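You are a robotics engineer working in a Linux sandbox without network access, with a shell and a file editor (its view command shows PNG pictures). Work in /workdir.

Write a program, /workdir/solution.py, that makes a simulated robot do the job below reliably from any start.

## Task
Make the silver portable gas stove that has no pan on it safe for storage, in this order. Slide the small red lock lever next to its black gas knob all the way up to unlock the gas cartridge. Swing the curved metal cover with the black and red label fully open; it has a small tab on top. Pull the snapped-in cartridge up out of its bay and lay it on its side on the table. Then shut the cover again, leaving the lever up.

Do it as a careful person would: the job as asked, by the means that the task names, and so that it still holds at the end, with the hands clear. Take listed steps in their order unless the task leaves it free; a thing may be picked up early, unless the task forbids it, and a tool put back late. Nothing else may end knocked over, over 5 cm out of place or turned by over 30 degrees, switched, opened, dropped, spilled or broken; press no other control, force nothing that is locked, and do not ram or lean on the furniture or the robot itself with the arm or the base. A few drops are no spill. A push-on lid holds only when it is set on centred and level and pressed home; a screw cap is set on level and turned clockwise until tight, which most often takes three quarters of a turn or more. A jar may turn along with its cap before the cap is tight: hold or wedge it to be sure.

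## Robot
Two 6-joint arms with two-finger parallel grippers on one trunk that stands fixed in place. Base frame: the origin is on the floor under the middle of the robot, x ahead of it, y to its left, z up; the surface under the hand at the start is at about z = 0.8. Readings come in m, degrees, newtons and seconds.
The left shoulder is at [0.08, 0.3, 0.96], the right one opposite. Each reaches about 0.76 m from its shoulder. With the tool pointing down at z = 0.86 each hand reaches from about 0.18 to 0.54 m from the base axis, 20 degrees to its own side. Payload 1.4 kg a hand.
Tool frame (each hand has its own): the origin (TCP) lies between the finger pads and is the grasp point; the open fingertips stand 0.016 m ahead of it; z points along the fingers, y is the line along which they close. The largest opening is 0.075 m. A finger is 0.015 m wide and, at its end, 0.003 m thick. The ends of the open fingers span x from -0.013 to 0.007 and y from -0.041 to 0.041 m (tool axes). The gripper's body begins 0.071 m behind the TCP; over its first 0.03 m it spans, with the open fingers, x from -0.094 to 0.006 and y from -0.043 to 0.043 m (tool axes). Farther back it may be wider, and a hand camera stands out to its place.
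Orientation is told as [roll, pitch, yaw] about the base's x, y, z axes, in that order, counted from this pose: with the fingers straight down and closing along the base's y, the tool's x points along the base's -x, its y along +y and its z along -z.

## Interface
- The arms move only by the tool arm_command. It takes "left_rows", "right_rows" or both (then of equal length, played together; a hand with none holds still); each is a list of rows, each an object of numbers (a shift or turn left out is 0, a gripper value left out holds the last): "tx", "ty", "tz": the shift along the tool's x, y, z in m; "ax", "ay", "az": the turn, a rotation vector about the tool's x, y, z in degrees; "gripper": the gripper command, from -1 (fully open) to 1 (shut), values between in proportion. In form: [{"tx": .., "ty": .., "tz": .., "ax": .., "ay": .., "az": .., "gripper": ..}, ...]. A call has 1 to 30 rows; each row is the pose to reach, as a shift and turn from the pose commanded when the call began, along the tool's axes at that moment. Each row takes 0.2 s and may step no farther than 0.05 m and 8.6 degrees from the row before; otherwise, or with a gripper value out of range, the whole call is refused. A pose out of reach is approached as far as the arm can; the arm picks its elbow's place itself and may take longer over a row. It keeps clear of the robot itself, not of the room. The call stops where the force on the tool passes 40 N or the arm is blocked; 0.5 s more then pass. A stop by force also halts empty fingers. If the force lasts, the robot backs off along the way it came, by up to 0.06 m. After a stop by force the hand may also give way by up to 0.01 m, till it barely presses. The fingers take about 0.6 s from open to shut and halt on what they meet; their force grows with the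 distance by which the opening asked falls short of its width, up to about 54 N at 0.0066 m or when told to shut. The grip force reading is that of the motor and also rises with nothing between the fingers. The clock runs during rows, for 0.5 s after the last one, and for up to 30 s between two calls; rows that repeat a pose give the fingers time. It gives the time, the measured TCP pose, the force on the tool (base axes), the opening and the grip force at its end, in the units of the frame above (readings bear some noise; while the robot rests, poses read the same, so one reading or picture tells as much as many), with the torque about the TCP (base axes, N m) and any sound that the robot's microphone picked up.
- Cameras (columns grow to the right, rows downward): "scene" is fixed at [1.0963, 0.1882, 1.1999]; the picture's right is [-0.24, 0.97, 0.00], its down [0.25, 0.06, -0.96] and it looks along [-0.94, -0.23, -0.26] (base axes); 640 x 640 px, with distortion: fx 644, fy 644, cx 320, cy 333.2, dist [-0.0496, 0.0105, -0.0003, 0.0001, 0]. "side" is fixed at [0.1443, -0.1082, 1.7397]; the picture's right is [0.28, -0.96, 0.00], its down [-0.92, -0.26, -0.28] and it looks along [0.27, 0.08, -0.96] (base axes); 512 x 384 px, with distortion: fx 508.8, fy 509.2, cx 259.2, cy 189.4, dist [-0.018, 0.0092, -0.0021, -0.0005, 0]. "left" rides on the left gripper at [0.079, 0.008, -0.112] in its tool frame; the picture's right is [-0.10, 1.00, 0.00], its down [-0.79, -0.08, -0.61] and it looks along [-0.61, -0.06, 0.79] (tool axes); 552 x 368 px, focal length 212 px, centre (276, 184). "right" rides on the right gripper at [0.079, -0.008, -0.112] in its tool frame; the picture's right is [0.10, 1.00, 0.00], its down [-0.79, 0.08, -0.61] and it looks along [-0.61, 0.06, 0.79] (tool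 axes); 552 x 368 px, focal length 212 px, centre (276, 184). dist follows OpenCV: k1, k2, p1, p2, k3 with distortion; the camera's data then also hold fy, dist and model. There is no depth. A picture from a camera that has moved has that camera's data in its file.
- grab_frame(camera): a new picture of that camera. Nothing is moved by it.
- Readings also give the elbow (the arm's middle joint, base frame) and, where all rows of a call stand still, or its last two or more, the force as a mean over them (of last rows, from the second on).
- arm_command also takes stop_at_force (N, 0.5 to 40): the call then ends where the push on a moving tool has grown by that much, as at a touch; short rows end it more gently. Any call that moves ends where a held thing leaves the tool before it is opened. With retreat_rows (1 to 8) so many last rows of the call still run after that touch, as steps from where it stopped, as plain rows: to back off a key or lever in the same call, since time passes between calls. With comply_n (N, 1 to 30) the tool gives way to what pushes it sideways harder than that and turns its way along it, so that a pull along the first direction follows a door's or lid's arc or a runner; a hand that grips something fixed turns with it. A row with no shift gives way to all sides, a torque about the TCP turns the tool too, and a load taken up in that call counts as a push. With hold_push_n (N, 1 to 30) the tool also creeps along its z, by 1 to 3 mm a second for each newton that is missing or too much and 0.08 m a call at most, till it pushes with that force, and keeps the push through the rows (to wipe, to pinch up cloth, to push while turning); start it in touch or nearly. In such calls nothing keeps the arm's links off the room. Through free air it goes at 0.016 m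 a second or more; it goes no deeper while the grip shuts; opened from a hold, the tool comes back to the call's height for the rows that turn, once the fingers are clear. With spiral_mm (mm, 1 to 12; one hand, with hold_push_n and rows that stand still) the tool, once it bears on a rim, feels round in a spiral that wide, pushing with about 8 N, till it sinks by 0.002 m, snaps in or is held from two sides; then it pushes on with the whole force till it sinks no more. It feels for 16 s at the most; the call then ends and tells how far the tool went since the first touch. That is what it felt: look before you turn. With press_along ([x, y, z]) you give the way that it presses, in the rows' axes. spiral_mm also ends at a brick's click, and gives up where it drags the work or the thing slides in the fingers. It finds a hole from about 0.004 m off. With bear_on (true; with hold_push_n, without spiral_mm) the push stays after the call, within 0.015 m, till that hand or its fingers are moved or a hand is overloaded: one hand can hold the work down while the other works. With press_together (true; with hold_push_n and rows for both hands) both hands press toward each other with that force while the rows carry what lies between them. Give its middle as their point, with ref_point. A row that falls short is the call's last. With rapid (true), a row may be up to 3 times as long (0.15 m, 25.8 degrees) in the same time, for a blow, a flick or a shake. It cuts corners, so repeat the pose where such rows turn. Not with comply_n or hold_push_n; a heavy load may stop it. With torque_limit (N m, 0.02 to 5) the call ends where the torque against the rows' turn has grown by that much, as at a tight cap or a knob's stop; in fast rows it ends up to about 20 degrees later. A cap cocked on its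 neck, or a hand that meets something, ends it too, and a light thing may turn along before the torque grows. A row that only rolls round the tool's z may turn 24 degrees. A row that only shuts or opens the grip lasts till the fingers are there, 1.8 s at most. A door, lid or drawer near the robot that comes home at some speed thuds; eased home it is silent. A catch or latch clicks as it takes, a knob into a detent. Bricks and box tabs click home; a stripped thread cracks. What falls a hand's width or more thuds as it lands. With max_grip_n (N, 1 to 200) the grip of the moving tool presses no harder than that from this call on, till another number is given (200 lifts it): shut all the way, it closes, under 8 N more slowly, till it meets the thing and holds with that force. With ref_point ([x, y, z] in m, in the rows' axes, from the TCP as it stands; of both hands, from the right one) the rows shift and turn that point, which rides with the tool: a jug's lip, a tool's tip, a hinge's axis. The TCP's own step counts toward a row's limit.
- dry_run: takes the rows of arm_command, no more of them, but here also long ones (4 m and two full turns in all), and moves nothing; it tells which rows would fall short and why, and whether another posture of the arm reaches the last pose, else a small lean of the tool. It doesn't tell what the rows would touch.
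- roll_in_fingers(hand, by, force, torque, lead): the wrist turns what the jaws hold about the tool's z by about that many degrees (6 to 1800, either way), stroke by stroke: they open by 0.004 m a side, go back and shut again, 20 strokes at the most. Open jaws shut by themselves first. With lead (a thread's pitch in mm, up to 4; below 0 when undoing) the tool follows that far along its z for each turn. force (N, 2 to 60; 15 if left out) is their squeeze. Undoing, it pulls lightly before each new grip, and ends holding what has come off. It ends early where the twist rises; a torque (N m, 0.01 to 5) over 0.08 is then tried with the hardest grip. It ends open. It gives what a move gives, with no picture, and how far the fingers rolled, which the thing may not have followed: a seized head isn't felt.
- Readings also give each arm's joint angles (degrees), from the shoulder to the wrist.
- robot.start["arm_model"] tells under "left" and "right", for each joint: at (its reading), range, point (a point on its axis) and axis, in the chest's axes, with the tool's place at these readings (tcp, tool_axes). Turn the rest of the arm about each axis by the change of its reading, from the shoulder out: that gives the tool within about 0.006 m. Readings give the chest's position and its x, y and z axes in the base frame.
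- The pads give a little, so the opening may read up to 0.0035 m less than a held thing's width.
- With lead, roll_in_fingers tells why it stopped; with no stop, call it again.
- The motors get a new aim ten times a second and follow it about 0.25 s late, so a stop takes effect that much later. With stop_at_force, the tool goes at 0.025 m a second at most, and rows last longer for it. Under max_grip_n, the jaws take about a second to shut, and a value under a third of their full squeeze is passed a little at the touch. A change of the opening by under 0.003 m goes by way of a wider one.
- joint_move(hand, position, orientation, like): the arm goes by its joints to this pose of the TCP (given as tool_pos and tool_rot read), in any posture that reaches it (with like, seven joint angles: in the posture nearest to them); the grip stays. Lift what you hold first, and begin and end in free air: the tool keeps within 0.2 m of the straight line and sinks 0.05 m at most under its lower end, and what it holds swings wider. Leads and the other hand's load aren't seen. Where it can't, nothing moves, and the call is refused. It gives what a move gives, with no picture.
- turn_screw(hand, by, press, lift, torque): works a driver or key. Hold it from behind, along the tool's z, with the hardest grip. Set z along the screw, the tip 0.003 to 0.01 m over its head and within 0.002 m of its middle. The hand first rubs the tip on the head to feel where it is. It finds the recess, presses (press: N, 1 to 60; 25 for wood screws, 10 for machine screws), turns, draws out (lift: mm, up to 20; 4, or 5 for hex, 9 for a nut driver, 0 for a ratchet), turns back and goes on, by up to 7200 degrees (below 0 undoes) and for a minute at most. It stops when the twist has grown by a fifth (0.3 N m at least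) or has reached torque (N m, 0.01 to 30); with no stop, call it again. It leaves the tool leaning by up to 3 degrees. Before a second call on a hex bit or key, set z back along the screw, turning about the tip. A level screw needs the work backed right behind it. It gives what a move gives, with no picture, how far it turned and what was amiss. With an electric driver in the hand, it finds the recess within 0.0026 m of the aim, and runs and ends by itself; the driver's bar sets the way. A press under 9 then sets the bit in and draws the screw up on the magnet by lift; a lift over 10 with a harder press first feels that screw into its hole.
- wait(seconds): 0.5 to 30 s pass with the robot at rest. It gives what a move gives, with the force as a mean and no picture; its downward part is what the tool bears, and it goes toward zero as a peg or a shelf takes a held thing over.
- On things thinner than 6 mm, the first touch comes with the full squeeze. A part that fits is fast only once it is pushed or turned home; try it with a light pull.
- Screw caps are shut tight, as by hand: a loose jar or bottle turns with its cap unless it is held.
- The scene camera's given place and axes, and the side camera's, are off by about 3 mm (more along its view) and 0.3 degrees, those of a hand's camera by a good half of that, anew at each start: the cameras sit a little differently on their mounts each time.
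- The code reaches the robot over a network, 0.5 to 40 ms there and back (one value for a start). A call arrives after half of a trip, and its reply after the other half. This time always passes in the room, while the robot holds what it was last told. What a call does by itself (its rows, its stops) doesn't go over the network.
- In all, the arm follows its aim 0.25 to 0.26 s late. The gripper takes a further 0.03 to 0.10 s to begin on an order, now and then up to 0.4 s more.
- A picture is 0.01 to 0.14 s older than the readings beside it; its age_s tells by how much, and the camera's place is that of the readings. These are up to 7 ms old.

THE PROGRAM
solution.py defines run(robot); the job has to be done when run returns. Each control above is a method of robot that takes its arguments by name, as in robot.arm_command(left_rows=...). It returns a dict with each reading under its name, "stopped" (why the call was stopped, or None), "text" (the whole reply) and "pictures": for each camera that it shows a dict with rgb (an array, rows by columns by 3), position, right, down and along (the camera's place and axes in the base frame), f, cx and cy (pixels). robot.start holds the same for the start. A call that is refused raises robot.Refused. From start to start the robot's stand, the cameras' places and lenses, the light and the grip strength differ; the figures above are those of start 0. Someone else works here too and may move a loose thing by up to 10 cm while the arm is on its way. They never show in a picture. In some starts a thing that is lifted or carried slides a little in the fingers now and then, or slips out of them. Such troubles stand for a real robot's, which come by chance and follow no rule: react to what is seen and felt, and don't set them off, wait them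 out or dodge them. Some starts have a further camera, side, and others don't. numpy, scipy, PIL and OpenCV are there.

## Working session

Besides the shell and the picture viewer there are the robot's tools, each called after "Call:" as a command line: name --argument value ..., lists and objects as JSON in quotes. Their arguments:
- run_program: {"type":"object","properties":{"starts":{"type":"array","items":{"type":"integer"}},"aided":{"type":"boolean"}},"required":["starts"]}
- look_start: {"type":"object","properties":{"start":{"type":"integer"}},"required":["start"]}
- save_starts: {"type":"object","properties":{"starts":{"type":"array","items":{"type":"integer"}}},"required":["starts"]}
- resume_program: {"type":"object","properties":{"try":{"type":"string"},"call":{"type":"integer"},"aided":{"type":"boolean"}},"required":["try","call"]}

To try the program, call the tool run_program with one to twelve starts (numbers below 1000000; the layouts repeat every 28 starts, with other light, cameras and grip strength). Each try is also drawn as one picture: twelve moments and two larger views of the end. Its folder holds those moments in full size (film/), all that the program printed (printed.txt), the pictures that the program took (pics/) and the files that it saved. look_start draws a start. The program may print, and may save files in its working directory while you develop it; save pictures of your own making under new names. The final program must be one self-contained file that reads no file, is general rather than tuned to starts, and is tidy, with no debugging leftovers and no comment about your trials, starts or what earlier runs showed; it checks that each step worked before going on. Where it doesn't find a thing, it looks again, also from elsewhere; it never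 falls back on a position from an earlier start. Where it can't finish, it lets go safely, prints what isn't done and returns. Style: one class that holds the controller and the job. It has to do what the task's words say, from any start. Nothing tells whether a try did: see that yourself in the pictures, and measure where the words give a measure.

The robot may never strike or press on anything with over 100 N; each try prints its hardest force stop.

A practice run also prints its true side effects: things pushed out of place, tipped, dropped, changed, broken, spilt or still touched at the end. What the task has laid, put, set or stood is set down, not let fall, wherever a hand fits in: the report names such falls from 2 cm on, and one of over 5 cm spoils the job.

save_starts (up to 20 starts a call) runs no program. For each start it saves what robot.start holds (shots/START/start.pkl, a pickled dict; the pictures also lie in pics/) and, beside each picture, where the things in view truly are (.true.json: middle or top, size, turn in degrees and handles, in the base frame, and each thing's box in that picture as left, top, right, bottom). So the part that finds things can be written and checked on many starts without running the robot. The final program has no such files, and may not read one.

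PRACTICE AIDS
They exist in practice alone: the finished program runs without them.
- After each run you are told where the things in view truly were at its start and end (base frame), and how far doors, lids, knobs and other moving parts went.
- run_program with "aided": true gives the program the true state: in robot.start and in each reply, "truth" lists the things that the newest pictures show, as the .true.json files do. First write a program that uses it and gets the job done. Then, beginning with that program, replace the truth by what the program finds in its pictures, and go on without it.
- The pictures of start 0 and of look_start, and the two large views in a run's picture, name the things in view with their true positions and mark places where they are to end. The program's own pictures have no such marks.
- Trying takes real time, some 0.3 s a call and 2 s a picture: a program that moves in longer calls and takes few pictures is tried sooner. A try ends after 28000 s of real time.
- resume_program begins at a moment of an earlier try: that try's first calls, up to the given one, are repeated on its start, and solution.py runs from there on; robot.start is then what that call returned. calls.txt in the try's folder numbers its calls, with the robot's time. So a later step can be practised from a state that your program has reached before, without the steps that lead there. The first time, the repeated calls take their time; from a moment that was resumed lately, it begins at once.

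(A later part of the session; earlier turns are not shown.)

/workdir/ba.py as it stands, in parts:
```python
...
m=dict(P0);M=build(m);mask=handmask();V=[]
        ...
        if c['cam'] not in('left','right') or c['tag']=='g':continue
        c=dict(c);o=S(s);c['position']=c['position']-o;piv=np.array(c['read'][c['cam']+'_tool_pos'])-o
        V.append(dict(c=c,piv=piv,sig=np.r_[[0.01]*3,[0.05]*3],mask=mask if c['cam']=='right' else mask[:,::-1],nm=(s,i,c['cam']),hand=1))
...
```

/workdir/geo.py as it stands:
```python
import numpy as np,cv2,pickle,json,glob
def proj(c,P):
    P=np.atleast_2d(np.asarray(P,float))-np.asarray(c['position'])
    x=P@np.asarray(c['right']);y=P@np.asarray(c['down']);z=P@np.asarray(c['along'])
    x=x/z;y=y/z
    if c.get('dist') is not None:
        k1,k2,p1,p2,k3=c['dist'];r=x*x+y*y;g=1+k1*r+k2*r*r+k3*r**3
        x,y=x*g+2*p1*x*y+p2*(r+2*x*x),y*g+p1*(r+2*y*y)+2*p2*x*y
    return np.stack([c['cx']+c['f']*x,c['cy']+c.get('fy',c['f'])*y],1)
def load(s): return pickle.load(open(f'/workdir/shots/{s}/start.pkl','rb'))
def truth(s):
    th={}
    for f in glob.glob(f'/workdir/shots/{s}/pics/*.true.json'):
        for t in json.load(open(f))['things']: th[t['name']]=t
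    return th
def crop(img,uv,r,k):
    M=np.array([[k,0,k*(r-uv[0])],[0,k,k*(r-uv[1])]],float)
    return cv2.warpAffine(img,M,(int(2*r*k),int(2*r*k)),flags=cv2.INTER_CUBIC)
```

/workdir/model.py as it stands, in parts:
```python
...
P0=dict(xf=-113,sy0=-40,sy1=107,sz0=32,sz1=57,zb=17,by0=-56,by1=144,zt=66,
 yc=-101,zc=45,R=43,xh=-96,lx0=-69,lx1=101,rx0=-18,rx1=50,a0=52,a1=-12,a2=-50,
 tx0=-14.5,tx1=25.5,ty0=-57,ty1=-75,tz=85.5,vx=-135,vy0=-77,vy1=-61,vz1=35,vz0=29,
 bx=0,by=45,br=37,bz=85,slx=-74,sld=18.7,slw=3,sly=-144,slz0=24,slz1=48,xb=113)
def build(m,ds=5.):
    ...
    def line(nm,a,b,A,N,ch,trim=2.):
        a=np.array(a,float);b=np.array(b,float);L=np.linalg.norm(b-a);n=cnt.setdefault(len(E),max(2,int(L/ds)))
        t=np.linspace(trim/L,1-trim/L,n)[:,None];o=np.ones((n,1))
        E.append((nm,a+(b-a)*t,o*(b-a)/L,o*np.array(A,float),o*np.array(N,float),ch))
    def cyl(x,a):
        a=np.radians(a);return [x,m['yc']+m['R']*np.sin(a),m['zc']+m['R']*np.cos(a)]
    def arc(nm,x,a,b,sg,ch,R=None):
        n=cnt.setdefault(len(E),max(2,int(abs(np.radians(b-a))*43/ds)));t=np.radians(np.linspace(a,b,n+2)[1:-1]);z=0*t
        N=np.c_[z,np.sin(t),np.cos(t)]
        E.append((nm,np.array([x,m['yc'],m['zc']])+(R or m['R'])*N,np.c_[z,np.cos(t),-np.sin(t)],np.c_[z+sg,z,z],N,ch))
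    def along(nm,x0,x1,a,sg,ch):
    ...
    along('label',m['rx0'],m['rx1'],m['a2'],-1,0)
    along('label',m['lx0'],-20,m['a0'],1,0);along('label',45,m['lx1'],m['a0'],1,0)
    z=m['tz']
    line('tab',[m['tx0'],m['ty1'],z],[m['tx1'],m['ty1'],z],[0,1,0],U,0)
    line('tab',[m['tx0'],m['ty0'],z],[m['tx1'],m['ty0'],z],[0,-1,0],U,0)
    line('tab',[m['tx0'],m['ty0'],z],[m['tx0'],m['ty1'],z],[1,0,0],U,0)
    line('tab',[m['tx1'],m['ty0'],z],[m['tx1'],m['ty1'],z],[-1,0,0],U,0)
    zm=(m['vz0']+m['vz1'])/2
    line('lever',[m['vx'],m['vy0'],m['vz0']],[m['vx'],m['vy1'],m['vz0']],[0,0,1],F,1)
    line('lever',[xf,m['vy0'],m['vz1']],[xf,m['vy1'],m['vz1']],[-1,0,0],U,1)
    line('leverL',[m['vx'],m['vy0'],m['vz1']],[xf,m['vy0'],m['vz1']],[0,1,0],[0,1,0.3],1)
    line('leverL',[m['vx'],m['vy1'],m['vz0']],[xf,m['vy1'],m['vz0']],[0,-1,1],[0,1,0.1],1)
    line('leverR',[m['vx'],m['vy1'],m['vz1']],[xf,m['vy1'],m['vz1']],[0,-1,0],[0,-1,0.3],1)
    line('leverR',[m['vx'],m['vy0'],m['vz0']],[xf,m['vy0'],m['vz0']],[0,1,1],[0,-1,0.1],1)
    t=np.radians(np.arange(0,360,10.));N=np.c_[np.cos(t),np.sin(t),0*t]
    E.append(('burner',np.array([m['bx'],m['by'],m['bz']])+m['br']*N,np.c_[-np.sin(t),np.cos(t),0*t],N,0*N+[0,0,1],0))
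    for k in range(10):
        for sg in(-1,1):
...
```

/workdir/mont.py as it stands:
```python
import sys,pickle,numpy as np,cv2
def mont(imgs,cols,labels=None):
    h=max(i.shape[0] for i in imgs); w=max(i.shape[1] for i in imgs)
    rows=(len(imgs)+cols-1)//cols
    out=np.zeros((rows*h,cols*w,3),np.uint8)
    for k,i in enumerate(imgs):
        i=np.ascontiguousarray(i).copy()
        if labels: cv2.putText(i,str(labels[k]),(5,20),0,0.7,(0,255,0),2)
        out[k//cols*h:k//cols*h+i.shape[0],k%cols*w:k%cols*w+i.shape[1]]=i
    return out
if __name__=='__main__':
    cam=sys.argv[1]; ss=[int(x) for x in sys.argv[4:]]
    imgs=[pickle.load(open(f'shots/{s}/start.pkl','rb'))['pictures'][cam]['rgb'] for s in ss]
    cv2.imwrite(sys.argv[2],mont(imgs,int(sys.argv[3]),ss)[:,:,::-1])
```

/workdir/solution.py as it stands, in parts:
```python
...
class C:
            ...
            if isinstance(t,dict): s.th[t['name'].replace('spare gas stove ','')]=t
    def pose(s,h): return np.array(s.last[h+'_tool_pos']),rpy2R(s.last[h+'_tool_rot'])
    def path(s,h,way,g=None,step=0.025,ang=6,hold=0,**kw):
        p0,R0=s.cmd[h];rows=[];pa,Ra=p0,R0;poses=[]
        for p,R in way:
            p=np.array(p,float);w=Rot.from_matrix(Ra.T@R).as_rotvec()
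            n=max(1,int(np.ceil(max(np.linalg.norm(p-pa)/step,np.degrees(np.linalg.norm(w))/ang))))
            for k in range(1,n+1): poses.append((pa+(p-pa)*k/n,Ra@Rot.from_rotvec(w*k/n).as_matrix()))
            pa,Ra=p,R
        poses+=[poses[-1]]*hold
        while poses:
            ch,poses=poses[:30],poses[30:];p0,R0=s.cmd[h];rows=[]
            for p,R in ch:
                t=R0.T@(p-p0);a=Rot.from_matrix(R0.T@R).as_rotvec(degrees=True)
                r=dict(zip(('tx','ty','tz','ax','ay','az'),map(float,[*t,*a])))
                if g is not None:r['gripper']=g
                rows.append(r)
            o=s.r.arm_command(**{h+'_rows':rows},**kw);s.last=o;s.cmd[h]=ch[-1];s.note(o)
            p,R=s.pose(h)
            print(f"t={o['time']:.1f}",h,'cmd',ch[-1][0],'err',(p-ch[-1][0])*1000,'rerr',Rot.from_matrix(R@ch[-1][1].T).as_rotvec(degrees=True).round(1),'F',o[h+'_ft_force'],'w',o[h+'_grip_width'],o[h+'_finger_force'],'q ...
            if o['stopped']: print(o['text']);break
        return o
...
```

View /workdir/view/z.png

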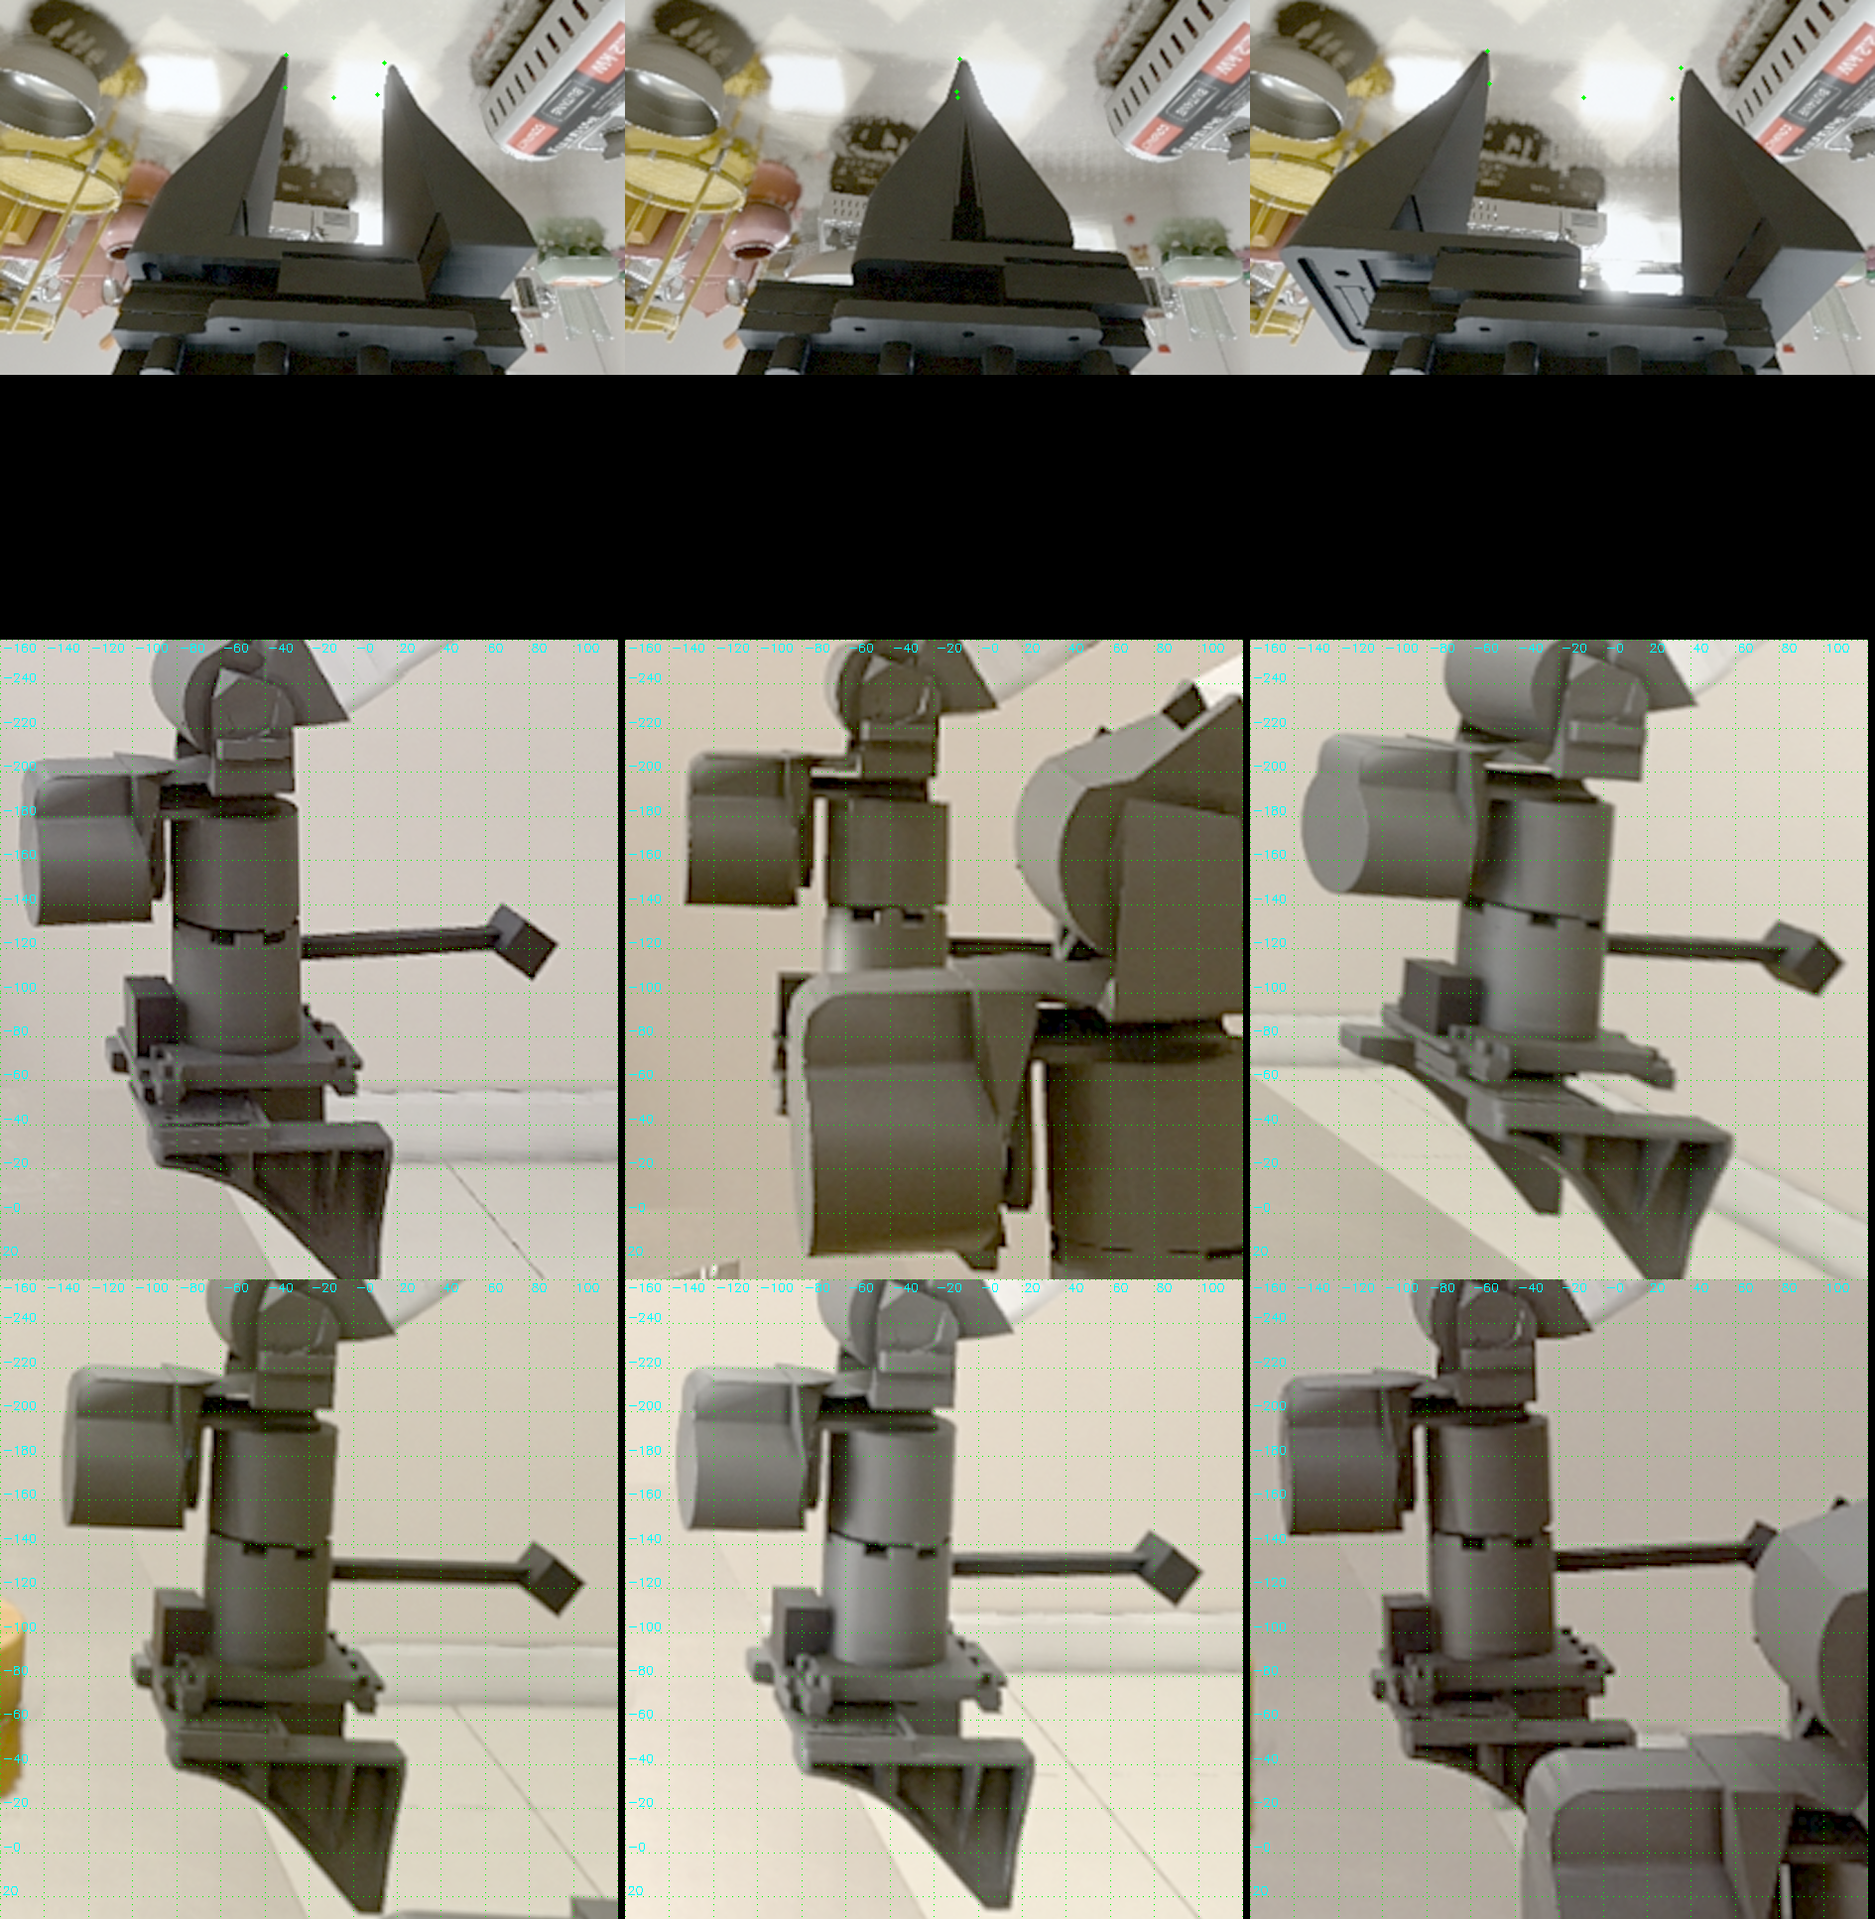

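```bash
cd /workdir; python3 - <<'E'
s=open('model.py').read()
s=s.replace("yc=-101,zc=45,R=43,","yc=-102.5,zc=55,R=45,Rz=35,").replace("a0=52,a1=-12,a2=-50","a0=47,a1=-13,a2=-50").replace("sly=-144,slz0=24,slz1=48","sly=-147.7,slz0=26.4,slz1=55.6").replace("vx=-135,vy0=-77,vy1=-61","vx=-132,vy0=-79.5,vy1=-60")
s=s.replace("m['zc']+m['R']*np.cos(a)]","m['zc']+m['Rz']*np.cos(a)]").replace("+(R or m['R'])*N,np.c_[z,np.cos(t),-np.sin(t)]","+np.array([0,m['R'],m['Rz']])*N,np.c_[z,np.cos(t),-0.78*np.sin(t)]")
s=s.replace("    line('lever',[m['vx'],m['vy0'],m['vz0']]","    line('lever',[m['vx'],m['vy0'],m['vz0']]")
s=s.replace("[xf,m['vy0'],m['vz1']]","[m['vxb'],m['vy0'],m['vz1']]").replace("[xf,m['vy1'],m['vz1']]","[m['vxb'],m['vy1'],m['vz1']]").replace("xb=113)","xb=113,vxb=-114)")
open('model.py','w').write(s)
E
python3 ba.py | head -9
```

```text
115 62
0 0.2928835749472348 [ 0.11 -0.14 -0.02 -0.25]
1 0.20473938525812235 [ 0.12 -0.16 -0.03 -0.3 ]
2 0.1914172253092648 [ 0.12 -0.15 -0.04 -0.3 ]
3 0.19131158728908204 [ 0.12 -0.15 -0.04 -0.3 ]
4 0.19208337134370562 [ 0.11 -0.15 -0.05 -0.3 ]
5 0.19327096327982504 [ 0.11 -0.15 -0.05 -0.3 ]
{'xf': -112.3, 'sy0': -42.4, 'sy1': 107.3, 'sz0': 32.3, 'sz1': 57.5, 'zb': 17.2, 'by0': -55.3, 'by1': 144.0, 'zt': 67.0, 'yc': -101.7, 'zc': 42.7, 'R': 49.7, 'Rz': 47.4, 'xh': -95.3, 'lx0': -69.1, 'lx1': 99.9, 'rx0': -18.3, 'rx1': 49.4, 'a0': 40.4, 'a1': -12.4, 'a2': -44.9, 'tx0': -14.7, 'tx1': 26.0, 'ty0': -58.2, 'ty1': -76.9, 'tz': 86.2, 'vx': -132.0, 'vy0': -79.1, 'vy1': -60.1, 'vz1': 35.7, 'vz0': 31.3, 'bx': 0.4, 'by': 44.4, 'br': 37.4, 'bz': 85.3, 'slx': -74.8, 'sld': 18.6, 'slw': 3.2, 'sly': -147.9, 'slz0': 26.6, 'slz1': 57.3, 'xb': 113.0, 'vxb': -114.3}
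(0, 0, 'right') [-0.23  0.71 -0.49] [ 0.14 -0.8   1.43] 283 321
```

```bash
cd /workdir; cat > dev/core.py <<'E'
import cv2
import numpy as np
from scipy.ndimage import map_coordinates
from scipy.spatial.transform import Rotation

TABLE_Z = 800.0
HINGE = np.array([0.0, -150.0, 28.0])
FINGERS_DOWN = np.diag([-1.0, 1.0, -1.0])
GREY, RED = 0, 1
X, Y, Z = np.eye(3)


def pose(position=(0, 0, 0), rotation=np.eye(3)):
    T = np.eye(4)
    T[:3, :3], T[:3, 3] = rotation, position
    return T


def turn(rotvec):
    return Rotation.from_rotvec(np.asarray(rotvec, float), degrees=True).as_matrix()


def rotvec(rotation):
    return Rotation.from_matrix(rotation).as_rotvec(degrees=True)


def about(point, rotvec_, shift=(0, 0, 0)):
    R = turn(rotvec_)
    return pose(np.asarray(point) - R @ point + shift, R)


def apply(T, points):
    return np.asarray(points) @ T[:3, :3].T + T[:3, 3]


def hand(position, pitch=0.0, lean=0.0, spin=0.0):
    return pose(position, turn(-pitch * Y) @ turn(lean * X) @ turn(spin * Z) @ FINGERS_DOWN)


inv = np.linalg.inv


class Edges:
    def __init__(self, rows=np.zeros((0, 13))):
        self.rows = rows
        self.point, self.tangent, self.across, self.normal = (rows[:, k:k + 3] for k in (0, 3, 6, 9))
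        self.channel = rows[:, 12].astype(int)

    def __add__(self, other):
        return Edges(np.vstack([self.rows, other.rows]))

    def __getitem__(self, index):
        return Edges(self.rows[index])

    def moved(self, T):
        R = T[:3, :3].T
        return Edges(np.c_[apply(T, self.point), self.tangent @ R, self.across @ R, self.normal @ R, self.channel])

    @staticmethod
    def line(a, b, across, normal, channel=GREY):
        a, b = np.array(a, float), np.array(b, float)
        length = np.linalg.norm(b - a)
        n = max(2, int(length / 4.5))
        t = (np.arange(n)[:, None] + 0.5) / n
        rest = np.r_[(b - a) / length, across, np.array(normal) / np.linalg.norm(normal), channel]
        return Edges(np.c_[a + t * (b - a), np.tile(rest, (n, 1))])

    @staticmethod
    def rectangle(corner, u, v, normal, inward, channel=GREY):
        a, u, v = (np.array(w, float) for w in (corner, u, v))
        du, dv = inward * u / np.linalg.norm(u), inward * v / np.linalg.norm(v)
        return (Edges.line(a, a + u, dv, normal, channel) + Edges.line(a + v, a + u + v, -dv, normal, channel)
                + Edges.line(a, a + v, du, normal, channel) + Edges.line(a + u, a + u + v, -du, normal, channel))

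    @staticmethod
    def hoop(centre, radius, x, first, last, sign, channel=GREY):
        n = max(2, int(np.radians(last - first) * radius / 4.5))
        a = np.radians(first + (last - first) * (np.arange(n) + 0.5) / n)
        normal = np.c_[0 * a, np.sin(a), np.cos(a)]
        return Edges(np.c_[[x, *centre] + radius * normal, np.cross(normal, X), np.tile(sign * X, (n, 1)), normal, np.full(n, channel)])

    @staticmethod
    def stripe(centre, radius, first, last, angle, sign, channel=GREY):
        normal = turn(-angle * X) @ Z
        y, z = centre + radius * normal[1:]
        return Edges.line((first, y, z), (last, y, z), sign * np.cross(normal, X), normal, channel)


ARCH, ARCH_R = np.array([-101.8, 39.7]), 50.4


def body_edges():
    x = -112.3
    a = np.radians(np.arange(0, 360, 10))
    out = np.c_[np.cos(a), np.sin(a), 0 * a]
    burner = Edges(np.c_[(0.3, 44.3, 85.5) + 37.4 * out, np.cross(Z, out), out, 0 * out + Z, 0 * a])
    return (Edges.rectangle((x, -42.5, 32.4), 149.7 * Y, 25.2 * Z, -X, -1)
            + Edges.line((x, -45, 17.3), (x, 135, 17.3), Z, -X)
            + Edges.line((x, -55.4, 38), (x, -55.4, 64), Y, -X)
            + Edges.line((x, -50, 67), (x, 140, 67), Z, -X) + burner)


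def cover_edges():
    E = Edges.hoop(ARCH, ARCH_R, -95.2, -62, 55, 1)
    for x, sign in ((-69.1, -1), (100, 1)):
        E += Edges.hoop(ARCH, ARCH_R, x, -12.2, 39.8, sign)
    for a, b in ((-69.1, -18.2), (49.5, 100)):
        E += Edges.hoop(ARCH, ARCH_R, a, -44.3, -12.2, 1, RED) + Edges.hoop(ARCH, ARCH_R, b, -44.3, -12.2, -1, RED)
        E += Edges.stripe(ARCH, ARCH_R, a, b, -12.2, -1, RED) + Edges.stripe(ARCH, ARCH_R, a, b, -44.3, 1, RED)
    E += Edges.stripe(ARCH, ARCH_R, -18.2, 49.5, -44.3, -1)
    E += Edges.stripe(ARCH, ARCH_R, -69.1, -20, 39.8, 1) + Edges.stripe(ARCH, ARCH_R, 45, 100, 39.8, 1)
    E += Edges.rectangle((-14.6, -77, 86.2), 40.6 * X, 18.7 * Y, Z, 1)
    for x in -74.8 + 18.6 * np.arange(10):
        for sign in (-1, 1):
            E += Edges.line((x + 3.2 * sign, -147.9, 35), (x + 3.2 * sign, -147.9, 49), sign * X, -Y)
    return E


def lever_edges(rise):
    front, back, right, left, low, top = -132, -114.3, -79.2, -60, 30.5 + rise, 35.5 + rise
    return (Edges.line((front, right, low), (front, left, low), Z, -X, RED)
            + Edges.line((back, right, top), (back, left, top), -X, Z, RED)
            + Edges.line((front, right, top), (back, right, top), Y, Z, RED)
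            + Edges.line((front, left, top - 2), (back, left, top - 2), -Y, Z, RED))


class View:
    def __init__(self, picture, tool=None, opening=75.0):
        self.rgb = picture["rgb"]
        self.position = 1000 * np.asarray(picture["position"], float)
        self.axes = np.array([picture[k] for k in ("right", "down", "along")], float)
        self.focal = np.array([picture["f"], picture.get("fy", picture["f"])])
        self.centre = np.array([picture["cx"], picture["cy"]])
        self.dist = picture.get("dist")
        self.size = np.array(self.rgb.shape[1::-1])
        self.pivot = self.position if tool is None else tool[:3, 3]
        smooth = cv2.GaussianBlur(self.rgb.astype(np.float32), (0, 0), 0.6)
        self.channels = np.stack([smooth[..., 1] / 100, (smooth[..., 0] - smooth[..., 1]) / 60])
        self.blurred = np.stack([cv2.GaussianBlur(c, (0, 0), 1.5) for c in self.channels])
        self.hidden = np.zeros(self.rgb.shape[:2], np.uint8)
        if tool is not None:
            w = opening / 2
            solids = [[(x, s * (w + y), z) for x0, x1, y1, z in ((-9, 9, 5, 18), (-60, 14, 30, -56), (-60, 14, 30, -64))
                       for x in (x0, x1) for y in (-1.5, y1)] for s in (-1, 1)]
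            solids.append([(x, y, z) for x in (-94, 8) for y in (-50, 50) for z in (-50, -100)])
            for solid in solids:
                outline = cv2.convexHull(self.project(apply(tool, solid)).astype(np.int32))
                cv2.fillConvexPoly(self.hidden, outline, 1)

    def project(self, points):
        p = (points - self.position) @ self.axes.T
        q = p[..., :2] / np.maximum(p[..., 2:], 1.0)
        if self.dist is not None:
            k1, k2, p1, p2, k3 = self.dist
            q = np.clip(q, -1.5, 1.5)
            r = (q ** 2).sum(-1, keepdims=True)
            q = q * (1 + k1 * r + k2 * r ** 2 + k3 * r ** 3 + 2 * (q @ [p2, p1])[..., None]) + r * [p2, p1]
        return self.centre + self.focal * q

    def pixel(self, q):
        q = np.clip(q + 0.5, 0, self.size - 1).astype(int)
        return q[..., 1], q[..., 0]

    def shows(self, q):
        return ((q > 4) & (q < self.size - 5)).all(-1) & (self.hidden[self.pixel(q)] == 0)

    def visible(self, E):
        sight = self.position - E.point
        facing = (sight * E.normal).sum(1) > 0.2 * np.linalg.norm(sight, axis=1)
        return facing & self.shows(self.project(E.point))

    def normals(self, E):
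        q = self.project(E.point)
        n = (self.project(E.point + 0.1 * E.tangent) - q)[:, ::-1] * [-1, 1]
        n /= np.linalg.norm(n, axis=1, keepdims=True) + 1e-12
        return q, n * np.sign(((self.project(E.point + 0.1 * E.across) - q) * n).sum(1))[:, None]

    def match(self, E, reach):
        q, n = self.normals(E)
        s = np.arange(-reach - 1, reach + 1.01, 0.5)
        p = q[:, None] + s[:, None] * n[:, None]
        values = map_coordinates(self.channels, [E.channel[:, None] + 0 * s, p[..., 1], p[..., 0]], order=1, mode="nearest")
        slope = values[:, 2:] - values[:, :-2]
        before, here, after, s = slope[:, :-2], slope[:, 1:-1], slope[:, 2:], s[2:-2]
        peaks = np.where((here > before) & (here >= after), here, 0)
        best = np.arange(len(q)), (np.minimum(peaks, 0.25) * np.exp(-0.8 * (s / reach) ** 2)).argmax(1)
        bend = np.minimum(before[best] - 2 * here[best] + after[best], -1e-9)
        offset = s[best[1]] + 0.25 * np.clip((before[best] - after[best]) / bend, -1, 1)
        return q + offset[:, None] * n, n, np.where(peaks[best] > 0.04, offset, np.inf)

    def support(self, E, reach=1.2):
        E = E[self.visible(E)]
        if len(E.rows) == 0:
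            return 0, 0
        return int((np.abs(self.match(E, 3)[2]) < reach).sum()), len(E.rows)

    def refine(self, model, guess, spread, v=np.zeros(6), reaches=(8, 6, 4, 3, 2, 2)):
        def placed(v):
            return about(self.pivot, v[3:], v[:3]) @ guess
        spread = np.repeat(spread, 3).astype(float)
        for reach in reaches:
            seen = self.visible(model.moved(placed(v)))
            if seen.sum() < 10:
                break
            target, n, offset = self.match(model[seen].moved(placed(v)), reach)
            found = np.isfinite(offset)
            points, target, n = model.point[seen][found], target[found], n[found]
            for _ in range(3):
                e, *others = (((self.project(apply(placed(v + d), points)) - target) * n).sum(1)
                              for d in np.vstack([np.zeros(6), 1e-3 * np.eye(6)]))
                J = (np.array(others) - e) / 1e-3
                w = 1 / (1 + (4 * e / reach) ** 2) / (0.5 * reach) ** 2
                v = v - np.linalg.solve(J * w @ J.T + np.diag(spread ** -2), J @ (w * e) + v / spread ** 2)
        return placed(v)

    def contrast(self, E, shifts):
        """How well the edges stand out at each of the shifts."""
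        points = E.point[:, None] + shifts
        q, n = self.project(points), 2.5 * self.normals(E)[1][:, None]
        c = E.channel[:, None]
        step = self.blurred[(c, *self.pixel(q + n))] - self.blurred[(c, *self.pixel(q - n))]
        return (np.tanh(3 * step) * self.shows(q)).sum(0)

    def search(self, model, guess, extent, step, yaws, keep):
        grid = np.arange(-extent, extent + 1, step)
        shifts = np.stack(np.meshgrid(grid, grid, [0.0]), -1).reshape(-1, 3) @ guess[:3, :3].T
        found = []
        for yaw in yaws:
            T = guess @ pose(rotation=turn(yaw * Z))
            E = model.moved(T)
            sight = self.position - E.point
            E = E[(sight * E.normal).sum(1) > 0.2 * np.linalg.norm(sight, axis=1)]
            score = self.contrast(E, shifts).reshape(len(grid), -1).astype(np.float32)
            peaks = np.flatnonzero(score >= cv2.dilate(score, np.ones((5, 5))))
            found += [(score.flat[k], pose(shifts[k]) @ T) for k in peaks]
        return [T for _, T in sorted(found, key=lambda f: -f[0])[:keep]]


class Arm:
    def __init__(self, robot):
        self.robot = robot
        self.state = robot.start
        self.side = "right"
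        self.aim = self.tool()
        self.stove = None

    def read(self, name):
        return np.asarray(self.state[f"{self.side}_{name}"], float)

    def tool(self):
        R = Rotation.from_euler("xyz", self.read("tool_rot"), degrees=True).as_matrix()
        return pose(1000 * self.read("tool_pos"), R @ FINGERS_DOWN)

    def opening(self):
        return 1000 * float(self.read("grip_width"))

    def here(self):
        return inv(self.stove) @ self.tool()

    def play(self, aims, opening=None, **options):
        for first in range(0, len(aims), 30):
            rows = []
            for T in aims[first:first + 30]:
                step = inv(self.aim) @ T
                row = dict(zip(("tx", "ty", "tz", "ax", "ay", "az"), map(float, np.r_[step[:3, 3] / 1000, rotvec(step[:3, :3])])))
                if opening is not None:
                    row["gripper"] = float(np.clip(1 - opening / 37.5, -1, 1))
                rows.append(row)
            self.state = self.robot.arm_command(**{f"{self.side}_rows": rows}, **options)
            if self.state["stopped"]:
                self.aim = self.tool()
                return False
            self.aim = T
        return True

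    def travel(self, targets, step=25.0, **options):
        aims, last = [], self.aim
        for T in targets:
            shift, twist = T[:3, 3] - last[:3, 3], rotvec(T[:3, :3] @ last[:3, :3].T)
            n = int(max(np.linalg.norm(shift) / step, np.linalg.norm(twist) / min(7, 0.6 * step))) + 1
            aims += [pose(last[:3, 3] + shift * k / n, turn(twist * k / n) @ last[:3, :3]) for k in range(1, n + 1)]
            last = T
        return self.play(aims, **options)

    def move(self, *targets, **options):
        return self.travel([self.stove @ T for T in targets], **options)

    def nudge(self, target, gain=1.0, **options):
        now, want = self.tool(), self.stove @ target
        twist = rotvec(want[:3, :3] @ now[:3, :3].T)
        return self.travel([pose(self.aim[:3, 3] + gain * (want - now)[:3, 3], turn(gain * twist) @ self.aim[:3, :3])], **options)

    def settle(self, target, tolerance=1.0, tries=4):
        for _ in range(tries):
            if np.linalg.norm((self.here() - target)[:3, 3]) < tolerance:
                return True
            self.nudge(target, 0.8)
        return False

    def grip(self, opening, rows=1, **options):
        return self.play([self.aim] * rows, opening=opening, **options)

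    def view(self):
        return View(self.robot.grab_frame(camera=self.side)["pictures"][self.side], self.tool(), self.opening())

    def best_fit(self, view, model, guesses, spread):
        fits = [view.refine(model, T, spread) for T in guesses]
        fits = [(*view.support(model.moved(T)), T) for T in fits]
        return max(fits, key=lambda f: f[0])

    def find(self, view, model):
        guesses = view.search(model[::2], pose((550, 30, TABLE_Z)), 220, 6, range(-30, 31, 6), 6)
        return self.best_fit(view, model, guesses, (20, 4))

    def track(self, view, model):
        guesses = [self.stove] + view.search(model[::2], self.stove, 12, 2, [0], 2)
        return self.best_fit(view, model, guesses, (3, 1))
E
cat > dev/dbg.py <<'E'

import pickle
np.set_printoptions(precision=1,suppress=True,linewidth=200)
class Spy:
    def __init__(s,robot):
        s.r=robot;s.start=robot.start;s.Refused=robot.Refused;s.log=[];s.f=open('trace.txt','w');s.job=None;s.th={};s.n=0;s.note(robot.start)
    def note(s,o):
        for t in o.get('truth') or []: s.th[t['name'].replace('spare gas stove ','')]=t
    def p(s,*a): print(*a,file=s.f,flush=True)
    def tr(s):
        t=s.th;return ' '.join(f"{k}={t[k].get('now',t[k]['centre'])}" for k in('lock lever','cartridge lid','spare gas stove','gas cartridge') if k in t)
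    def __getattr__(s,name):
        def f(**kw):
            o=getattr(s.r,name)(**kw);s.note(o);j=s.job;s.n+=1
            if name=='grab_frame':
                c=dict(o['pictures'][kw['camera']]);c.update(cam=kw['camera'],read={k:v for k,v in j.state.items() if k not in('pictures','text')},truth=dict(s.th),stove=j.stove,tag=f'c{s.n}',side=j.side);s.log.append(c)
                s.p(f'#{s.n} pic',len(s.log)-1,kw['camera'],s.tr())
            elif 'time' in o:
                old=j.state;j.state=o;T=j.here() if j.stove is not None else j.tool();j.state=old;h=j.side
                snd=[l for l in o['text'].split('\n') if not l.startswith(('time','left','right','chest'))]
                s.p(f"#{s.n} t={o['time']:.1f} n={len(kw.get(h+'_rows',[]))}",T[:3,3],'F',o[h+'_ft_force'],'w',o[h+'_grip_width'],o[h+'_finger_force'],'q',[round(x) for x in o[h+'_joint angles']],*snd)
            return o
        return f
    def save(s): pickle.dump(s.log,open('log.pkl','wb'))
E
cat > dev/e3.py <<'E'
def run(robot):
    s=Spy(robot);a=Arm(s);s.job=a
    try:
        M=body_edges()+cover_edges()+lever_edges(0)
        a.travel([hand((380,-300,1030),15),hand((400,-80,1050),15)])
        n,N,a.stove=a.find(a.view(),M);s.p('find',n,N,a.stove[:3,3],rotvec(a.stove[:3,:3]))
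        def look(M):
            n,N,T=a.track(a.view(),M);d=(inv(T)@a.tool()-a.here())[:3,3];a.stove=T;s.p('track',n,N,d,a.here()[:3,3],rotvec(a.stove[:3,:3]))
        a.move(hand((-185,-70,150),30),hand((-165,-70,85),42));look(M)
        a.move(hand((-155,-70,52),45),opening=36);look(M)
        G=np.array([-132,-69.6,41.]);P=hand(G+[-14,0,8],45)
        a.move(P,step=10);a.settle(P);look(M);a.settle(P)
        P=hand(G,45);a.nudge(P,step=5);a.settle(P);look(M)
        a.grip(0,max_grip_n=25);look(M);s.grab_frame(camera='scene')
        for k in range(8):
            a.travel([pose((0,0,4))@a.aim]);s.grab_frame(camera='right')
            if s.th['lock lever']['now']<0.0005:break
        a.travel([pose((0,0,3))@a.aim]);s.grab_frame(camera='right');s.grab_frame(camera='scene')
        a.grip(34);a.travel([pose((-30,0,20))@a.aim]);look(body_edges()+cover_edges()+lever_edges(26))
        a.move(hand((-160,-80,150),30));look(body_edges()+cover_edges()+lever_edges(26))
    finally: s.save()
E
cat dev/core.py dev/dbg.py dev/e3.py > solution.py
```

```text
(no output)
```

Call:
run_program --starts '[16]' --aided true

```text
start 16: the program ran to its end; ended at 29 s after 47 calls; force stops 0; side effects: stove knob was changed; picture: runs/005_start16/film.png
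truly, at the start (base frame, m): spare gas stove lock lever middle [0.426, -0.017, 0.832], slid to 0.026 (shut 0.0, open 0.026); spare gas stove cartridge lid middle [0.556, -0.06, 0.873], turned to -0.0 degrees (shut 0.0, open 105.0); spare gas stove middle [0.55, 0.052, 0.849], turned -90.0 degrees; spare gas stove gas knob middle [0.427, -0.054, 0.847], turned to -0.0 degrees (shut 0.0, open -150.0); gas cartridge middle [0.56, -0.049, 0.852], turned -90.0 degrees; steel bowl middle [0.69, -0.595, 0.83], turned 90.0 degrees
truly, at the end (base frame, m): spare gas stove lock lever middle [0.428, -0.018, 0.843], slid to 0.0152 (shut 0.0, open 0.026); spare gas stove cartridge lid middle [0.559, -0.061, 0.873], turned to -0.0 degrees (shut 0.0, open 105.0); spare gas stove middle [0.552, 0.052, 0.849], turned -90.0 degrees; spare gas stove gas knob middle [0.429, -0.055, 0.847], turned to -16.2 degrees (shut 0.0, open -150.0); gas cartridge middle [0.562, -0.049, 0.852], turned -90.0 degrees
truly, parts that move: spare gas stove lock lever slides from 0 (shut) to 26 (open) mm: 26 at the start, 15.2 to 26 on the way, 15.2 at the end; spare gas stove cartridge lid turns from 0 (shut) to 105 (open) degrees: -0 at the start, -0 to -0 on the way, -0 at the end; spare gas stove gas knob turns from 0 (shut) to -150 (open) degrees: -0 at the start, -17.3 to -0 on the way, -16.2 at the end
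```

```bash
cd /workdir; cat runs/005_start16/trace.txt; cat > vz.py <<'E'
import sys,pickle,cv2,numpy as np
from mont import mont
from geo import proj,crop
L=pickle.load(open(sys.argv[1]+'/log.pkl','rb'))
idx=[int(x) for x in sys.argv[3:]] or range(len(L));im=[]
for i in idx:
    c=L[i];a=(255*(c['rgb']/255.)**0.65).astype(np.uint8)
    if c['cam'] in('left','right'): a=cv2.resize(a[20:260,116:436],None,fx=1.5,fy=1.5,interpolation=cv2.INTER_CUBIC)
    else:
        p=np.array(c['read'][c['side']+'_tool_pos']);d=np.linalg.norm(p-c['position']);r=0.14*c['f']/d
        a=crop(a,proj(c,p)[0],r,240/r)[60:420]
    im.append(a)
cv2.imwrite('view/log.png',mont(im,int(sys.argv[2]),[f"{i} {L[i].get('tag','')}" for i in idx])[:,:,::-1])
E
python3 vz.py runs/005_start16 3 3 4 5 6 9 12 14 15 16
```

```text
#1 t=3.6 n=15 [ 403.6  -79.7 1050.7] F [1.4, 0.2, -0.6] w 0.075 0.2 q [33, 30, 0, 49, 86, 98, 32]
#2 pic 0 right lock lever=0.026 cartridge lid=-0.0 spare gas stove=[0.55, 0.052, 0.849] gas cartridge=[0.56, -0.049, 0.852]
find 355 374 [564.7  61.2 812.7] [ 1.5 -2.4 -1.6]
#3 t=7.2 n=8 [-163.   -66.8   93.6] F [3.1, 3.6, 2.4] w 0.075 0.0 q [49, 20, 0, 107, 19, 122, 42]
#4 pic 1 right lock lever=0.026 cartridge lid=-0.0 spare gas stove=[0.55, 0.052, 0.849] gas cartridge=[0.56, -0.049, 0.852]
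track 160 172 [ 8.3 -1.5 -2.8] [-154.7  -68.3   90.8] [ 3.3 -0.8 -1.3]
#5 t=8.1 n=2 [-153.2  -67.9   58.8] F [0.4, -0.4, 3.1] w 0.036 0.0 q [50, 23, 0, 112, 10, 122, 42]
#6 pic 2 right lock lever=0.026 cartridge lid=-0.0 spare gas stove=[0.55, 0.052, 0.849] gas cartridge=[0.56, -0.049, 0.852]
track 130 149 [ 2.3  1.5 -1.1] [-150.9  -66.3   57.7] [ 3.6 -1.2 -0.9]
#7 t=8.9 n=1 [-146.9  -66.    55.5] F [2.1, 3.3, 1.3] w 0.036 0.1 q [49, 24, 0, 112, 8, 122, 41]
#8 t=9.6 n=1 [-145.5  -69.2   50.2] F [-0.7, 0.4, 2.5] w 0.036 0.1 q [49, 24, 0, 112, 7, 122, 41]
#9 t=10.3 n=1 [-145.7  -69.6   49.5] F [-1.3, 0.2, 2.4] w 0.036 0.0 q [49, 24, 0, 112, 7, 122, 41]
#10 pic 3 right lock lever=0.026 cartridge lid=-0.0 spare gas stove=[0.55, 0.052, 0.849] gas cartridge=[0.56, -0.049, 0.852]
track 113 145 [-0.7  3.8 -0. ] [-146.3  -65.8   49.5] [ 3.7 -1.4 -0.9]
#11 t=11.1 n=1 [-145.6  -68.7   47.6] F [-0.3, 0.5, 2.1] w 0.036 0.0 q [48, 24, 0, 113, 7, 121, 40]
#12 t=11.8 n=1 [-145.7  -69.5   47.5] F [-0.2, 2.2, 1.4] w 0.036 0.0 q [48, 24, 0, 113, 7, 121, 40]
#13 t=12.5 n=1 [-146.7  -71.6   44.4] F [0.7, 1.8, 0.1] w 0.036 0.1 q [48, 24, 0, 114, 6, 121, 40]
#14 t=13.2 n=1 [-146.7  -71.3   44.7] F [1.1, 1.3, -0.9] w 0.036 0.1 q [48, 24, 0, 114, 6, 121, 40]
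#15 t=14.6 n=4 [-139.5  -70.3   47.1] F [-8.3, -7.0, 3.0] w 0.036 0.3 q [47, 25, 0, 112, 6, 120, 39]
#16 t=15.3 n=1 [-139.1  -71.    45.6] F [-10.5, -6.2, 6.7] w 0.0364 0.6 q [47, 25, 0, 112, 7, 120, 39]
#17 t=16.1 n=1 [-138.9  -71.    42.4] F [-11.0, -2.8, 10.2] w 0.0364 0.8 q [47, 26, 0, 112, 7, 120, 38]
#18 t=16.8 n=1 [-138.6  -71.2   42.2] F [-13.9, -3.4, 11.2] w 0.0364 0.4 q [47, 26, 0, 112, 7, 120, 39]
#19 t=17.6 n=1 [-138.1  -71.8   41.6] F [-21.0, -7.2, 12.8] w 0.0364 0.3 q [47, 26, 0, 112, 7, 120, 38]
#20 pic 4 right lock lever=0.026 cartridge lid=-0.0 spare gas stove=[0.551, 0.052, 0.849] gas cartridge=[0.56, -0.049, 0.852]
track 103 131 [ 2.9 10.2  0.3] [-135.2  -61.6   41.9] [ 3.6 -2.4 -0.6]
#21 t=19.3 n=1 [-127.8  -60.8   29. ] F [-8.9, -1.4, 5.5] w 0.0192 21.9 q [46, 28, 0, 112, 4, 119, 39]
#22 pic 5 right lock lever=0.026 cartridge lid=-0.0 spare gas stove=[0.551, 0.052, 0.849] gas cartridge=[0.561, -0.049, 0.852]
track 103 122 [-3.1 -3.6  0. ] [-131.   -64.4   29. ] [ 3.6 -2.8 -0.4]
#23 pic 6 scene lock lever=0.026 cartridge lid=-0.0 spare gas stove=[0.551, 0.052, 0.849] gas cartridge=[0.561, -0.049, 0.852]
#24 t=20.1 n=1 [-131.   -64.3   29.4] F [-6.5, -1.8, 3.3] w 0.0192 21.4 q [46, 28, 0, 112, 4, 119, 39]
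#25 pic 7 right lock lever=0.026 cartridge lid=-0.0 spare gas stove=[0.551, 0.052, 0.849] gas cartridge=[0.561, -0.049, 0.852]
#26 t=20.9 n=1 [-130.9  -64.4   29.4] F [-8.5, -1.1, 1.4] w 0.0192 21.6 q [46, 28, 0, 112, 4, 119, 39]
#27 pic 8 right lock lever=0.026 cartridge lid=-0.0 spare gas stove=[0.551, 0.052, 0.849] gas cartridge=[0.561, -0.049, 0.852]
#28 t=21.6 n=1 [-130.8  -64.4   29.8] F [-6.6, -1.3, -1.1] w 0.0192 22.0 q [46, 28, 0, 111, 4, 119, 39]
#29 pic 9 right lock lever=0.026 cartridge lid=-0.0 spare gas stove=[0.551, 0.052, 0.849] gas cartridge=[0.561, -0.049, 0.852]
#30 t=22.3 n=1 [-130.7  -64.5   30. ] F [-4.9, 1.2, -2.3] w 0.0192 22.0 q [46, 28, 0, 111, 4, 119, 39]
#31 pic 10 right lock lever=0.026 cartridge lid=-0.0 spare gas stove=[0.551, 0.052, 0.849] gas cartridge=[0.561, -0.049, 0.852]
#32 t=23.1 n=1 [-130.8  -64.3   30.5] F [-4.4, 0.4, -4.8] w 0.0192 22.4 q [46, 28, 0, 111, 4, 119, 39]
#33 pic 11 right lock lever=0.0259 cartridge lid=-0.0 spare gas stove=[0.551, 0.052, 0.849] gas cartridge=[0.561, -0.049, 0.852]
#34 t=23.9 n=1 [-130.8  -64.    31.5] F [-4.9, -2.1, -6.9] w 0.0192 21.4 q [46, 28, 0, 111, 5, 119, 39]
#35 pic 12 right lock lever=0.025 cartridge lid=-0.0 spare gas stove=[0.551, 0.052, 0.849] gas cartridge=[0.561, -0.049, 0.853]
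#36 t=24.6 n=1 [-130.3  -64.1   32.3] F [-3.2, -0.7, -8.0] w 0.0192 22.1 q [46, 28, 0, 110, 6, 119, 39]
#37 pic 13 right lock lever=0.025 cartridge lid=-0.0 spare gas stove=[0.551, 0.052, 0.849] gas cartridge=[0.561, -0.049, 0.853]
#38 t=25.4 n=1 [-129.8  -64.6   34.7] F [-2.4, 0.9, -6.0] w 0.0192 22.0 q [46, 28, 0, 110, 7, 118, 39]
#39 pic 14 right lock lever=0.0223 cartridge lid=-0.0 spare gas stove=[0.552, 0.052, 0.849] gas cartridge=[0.562, -0.049, 0.852]
#40 t=26.1 n=1 [-129.5  -64.3   41.4] F [-1.6, 1.7, -4.6] w 0.0192 21.4 q [46, 27, 0, 109, 8, 118, 39]
#41 pic 15 right lock lever=0.0153 cartridge lid=-0.0 spare gas stove=[0.552, 0.052, 0.849] gas cartridge=[0.562, -0.049, 0.852]
#42 pic 16 scene lock lever=0.0153 cartridge lid=-0.0 spare gas stove=[0.552, 0.052, 0.849] gas cartridge=[0.562, -0.049, 0.852]
#43 t=27.0 n=1 [-129.3  -60.4   44.6] F [-3.1, 1.2, -3.4] w 0.0346 0.0 q [46, 27, 0, 109, 8, 118, 39]
#44 t=28.0 n=2 [-133.6  -55.2   89.1] F [4.4, 3.7, -0.9] w 0.0346 0.1 q [48, 20, 0, 110, 10, 122, 41]
#45 pic 17 right lock lever=0.0152 cartridge lid=-0.0 spare gas stove=[0.552, 0.052, 0.849] gas cartridge=[0.562, -0.049, 0.852]
track 152 175 [ -2.1 -10.   -1.2] [-135.7  -65.2   87.9] [ 3.7 -2.2 -0.7]
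#46 t=29.2 n=3 [-162.   -79.3  147.6] F [-2.4, -4.0, -2.9] w 0.0346 0.0 q [45, 18, 0, 91, 45, 110, 42]
#47 pic 18 right lock lever=0.0152 cartridge lid=-0.0 spare gas stove=[0.552, 0.052, 0.849] gas cartridge=[0.562, -0.049, 0.852]
track 216 284 [-3.8  0.8  1.1] [-165.7  -78.4  148.7] [ 3.3 -2.8 -0.7]
```

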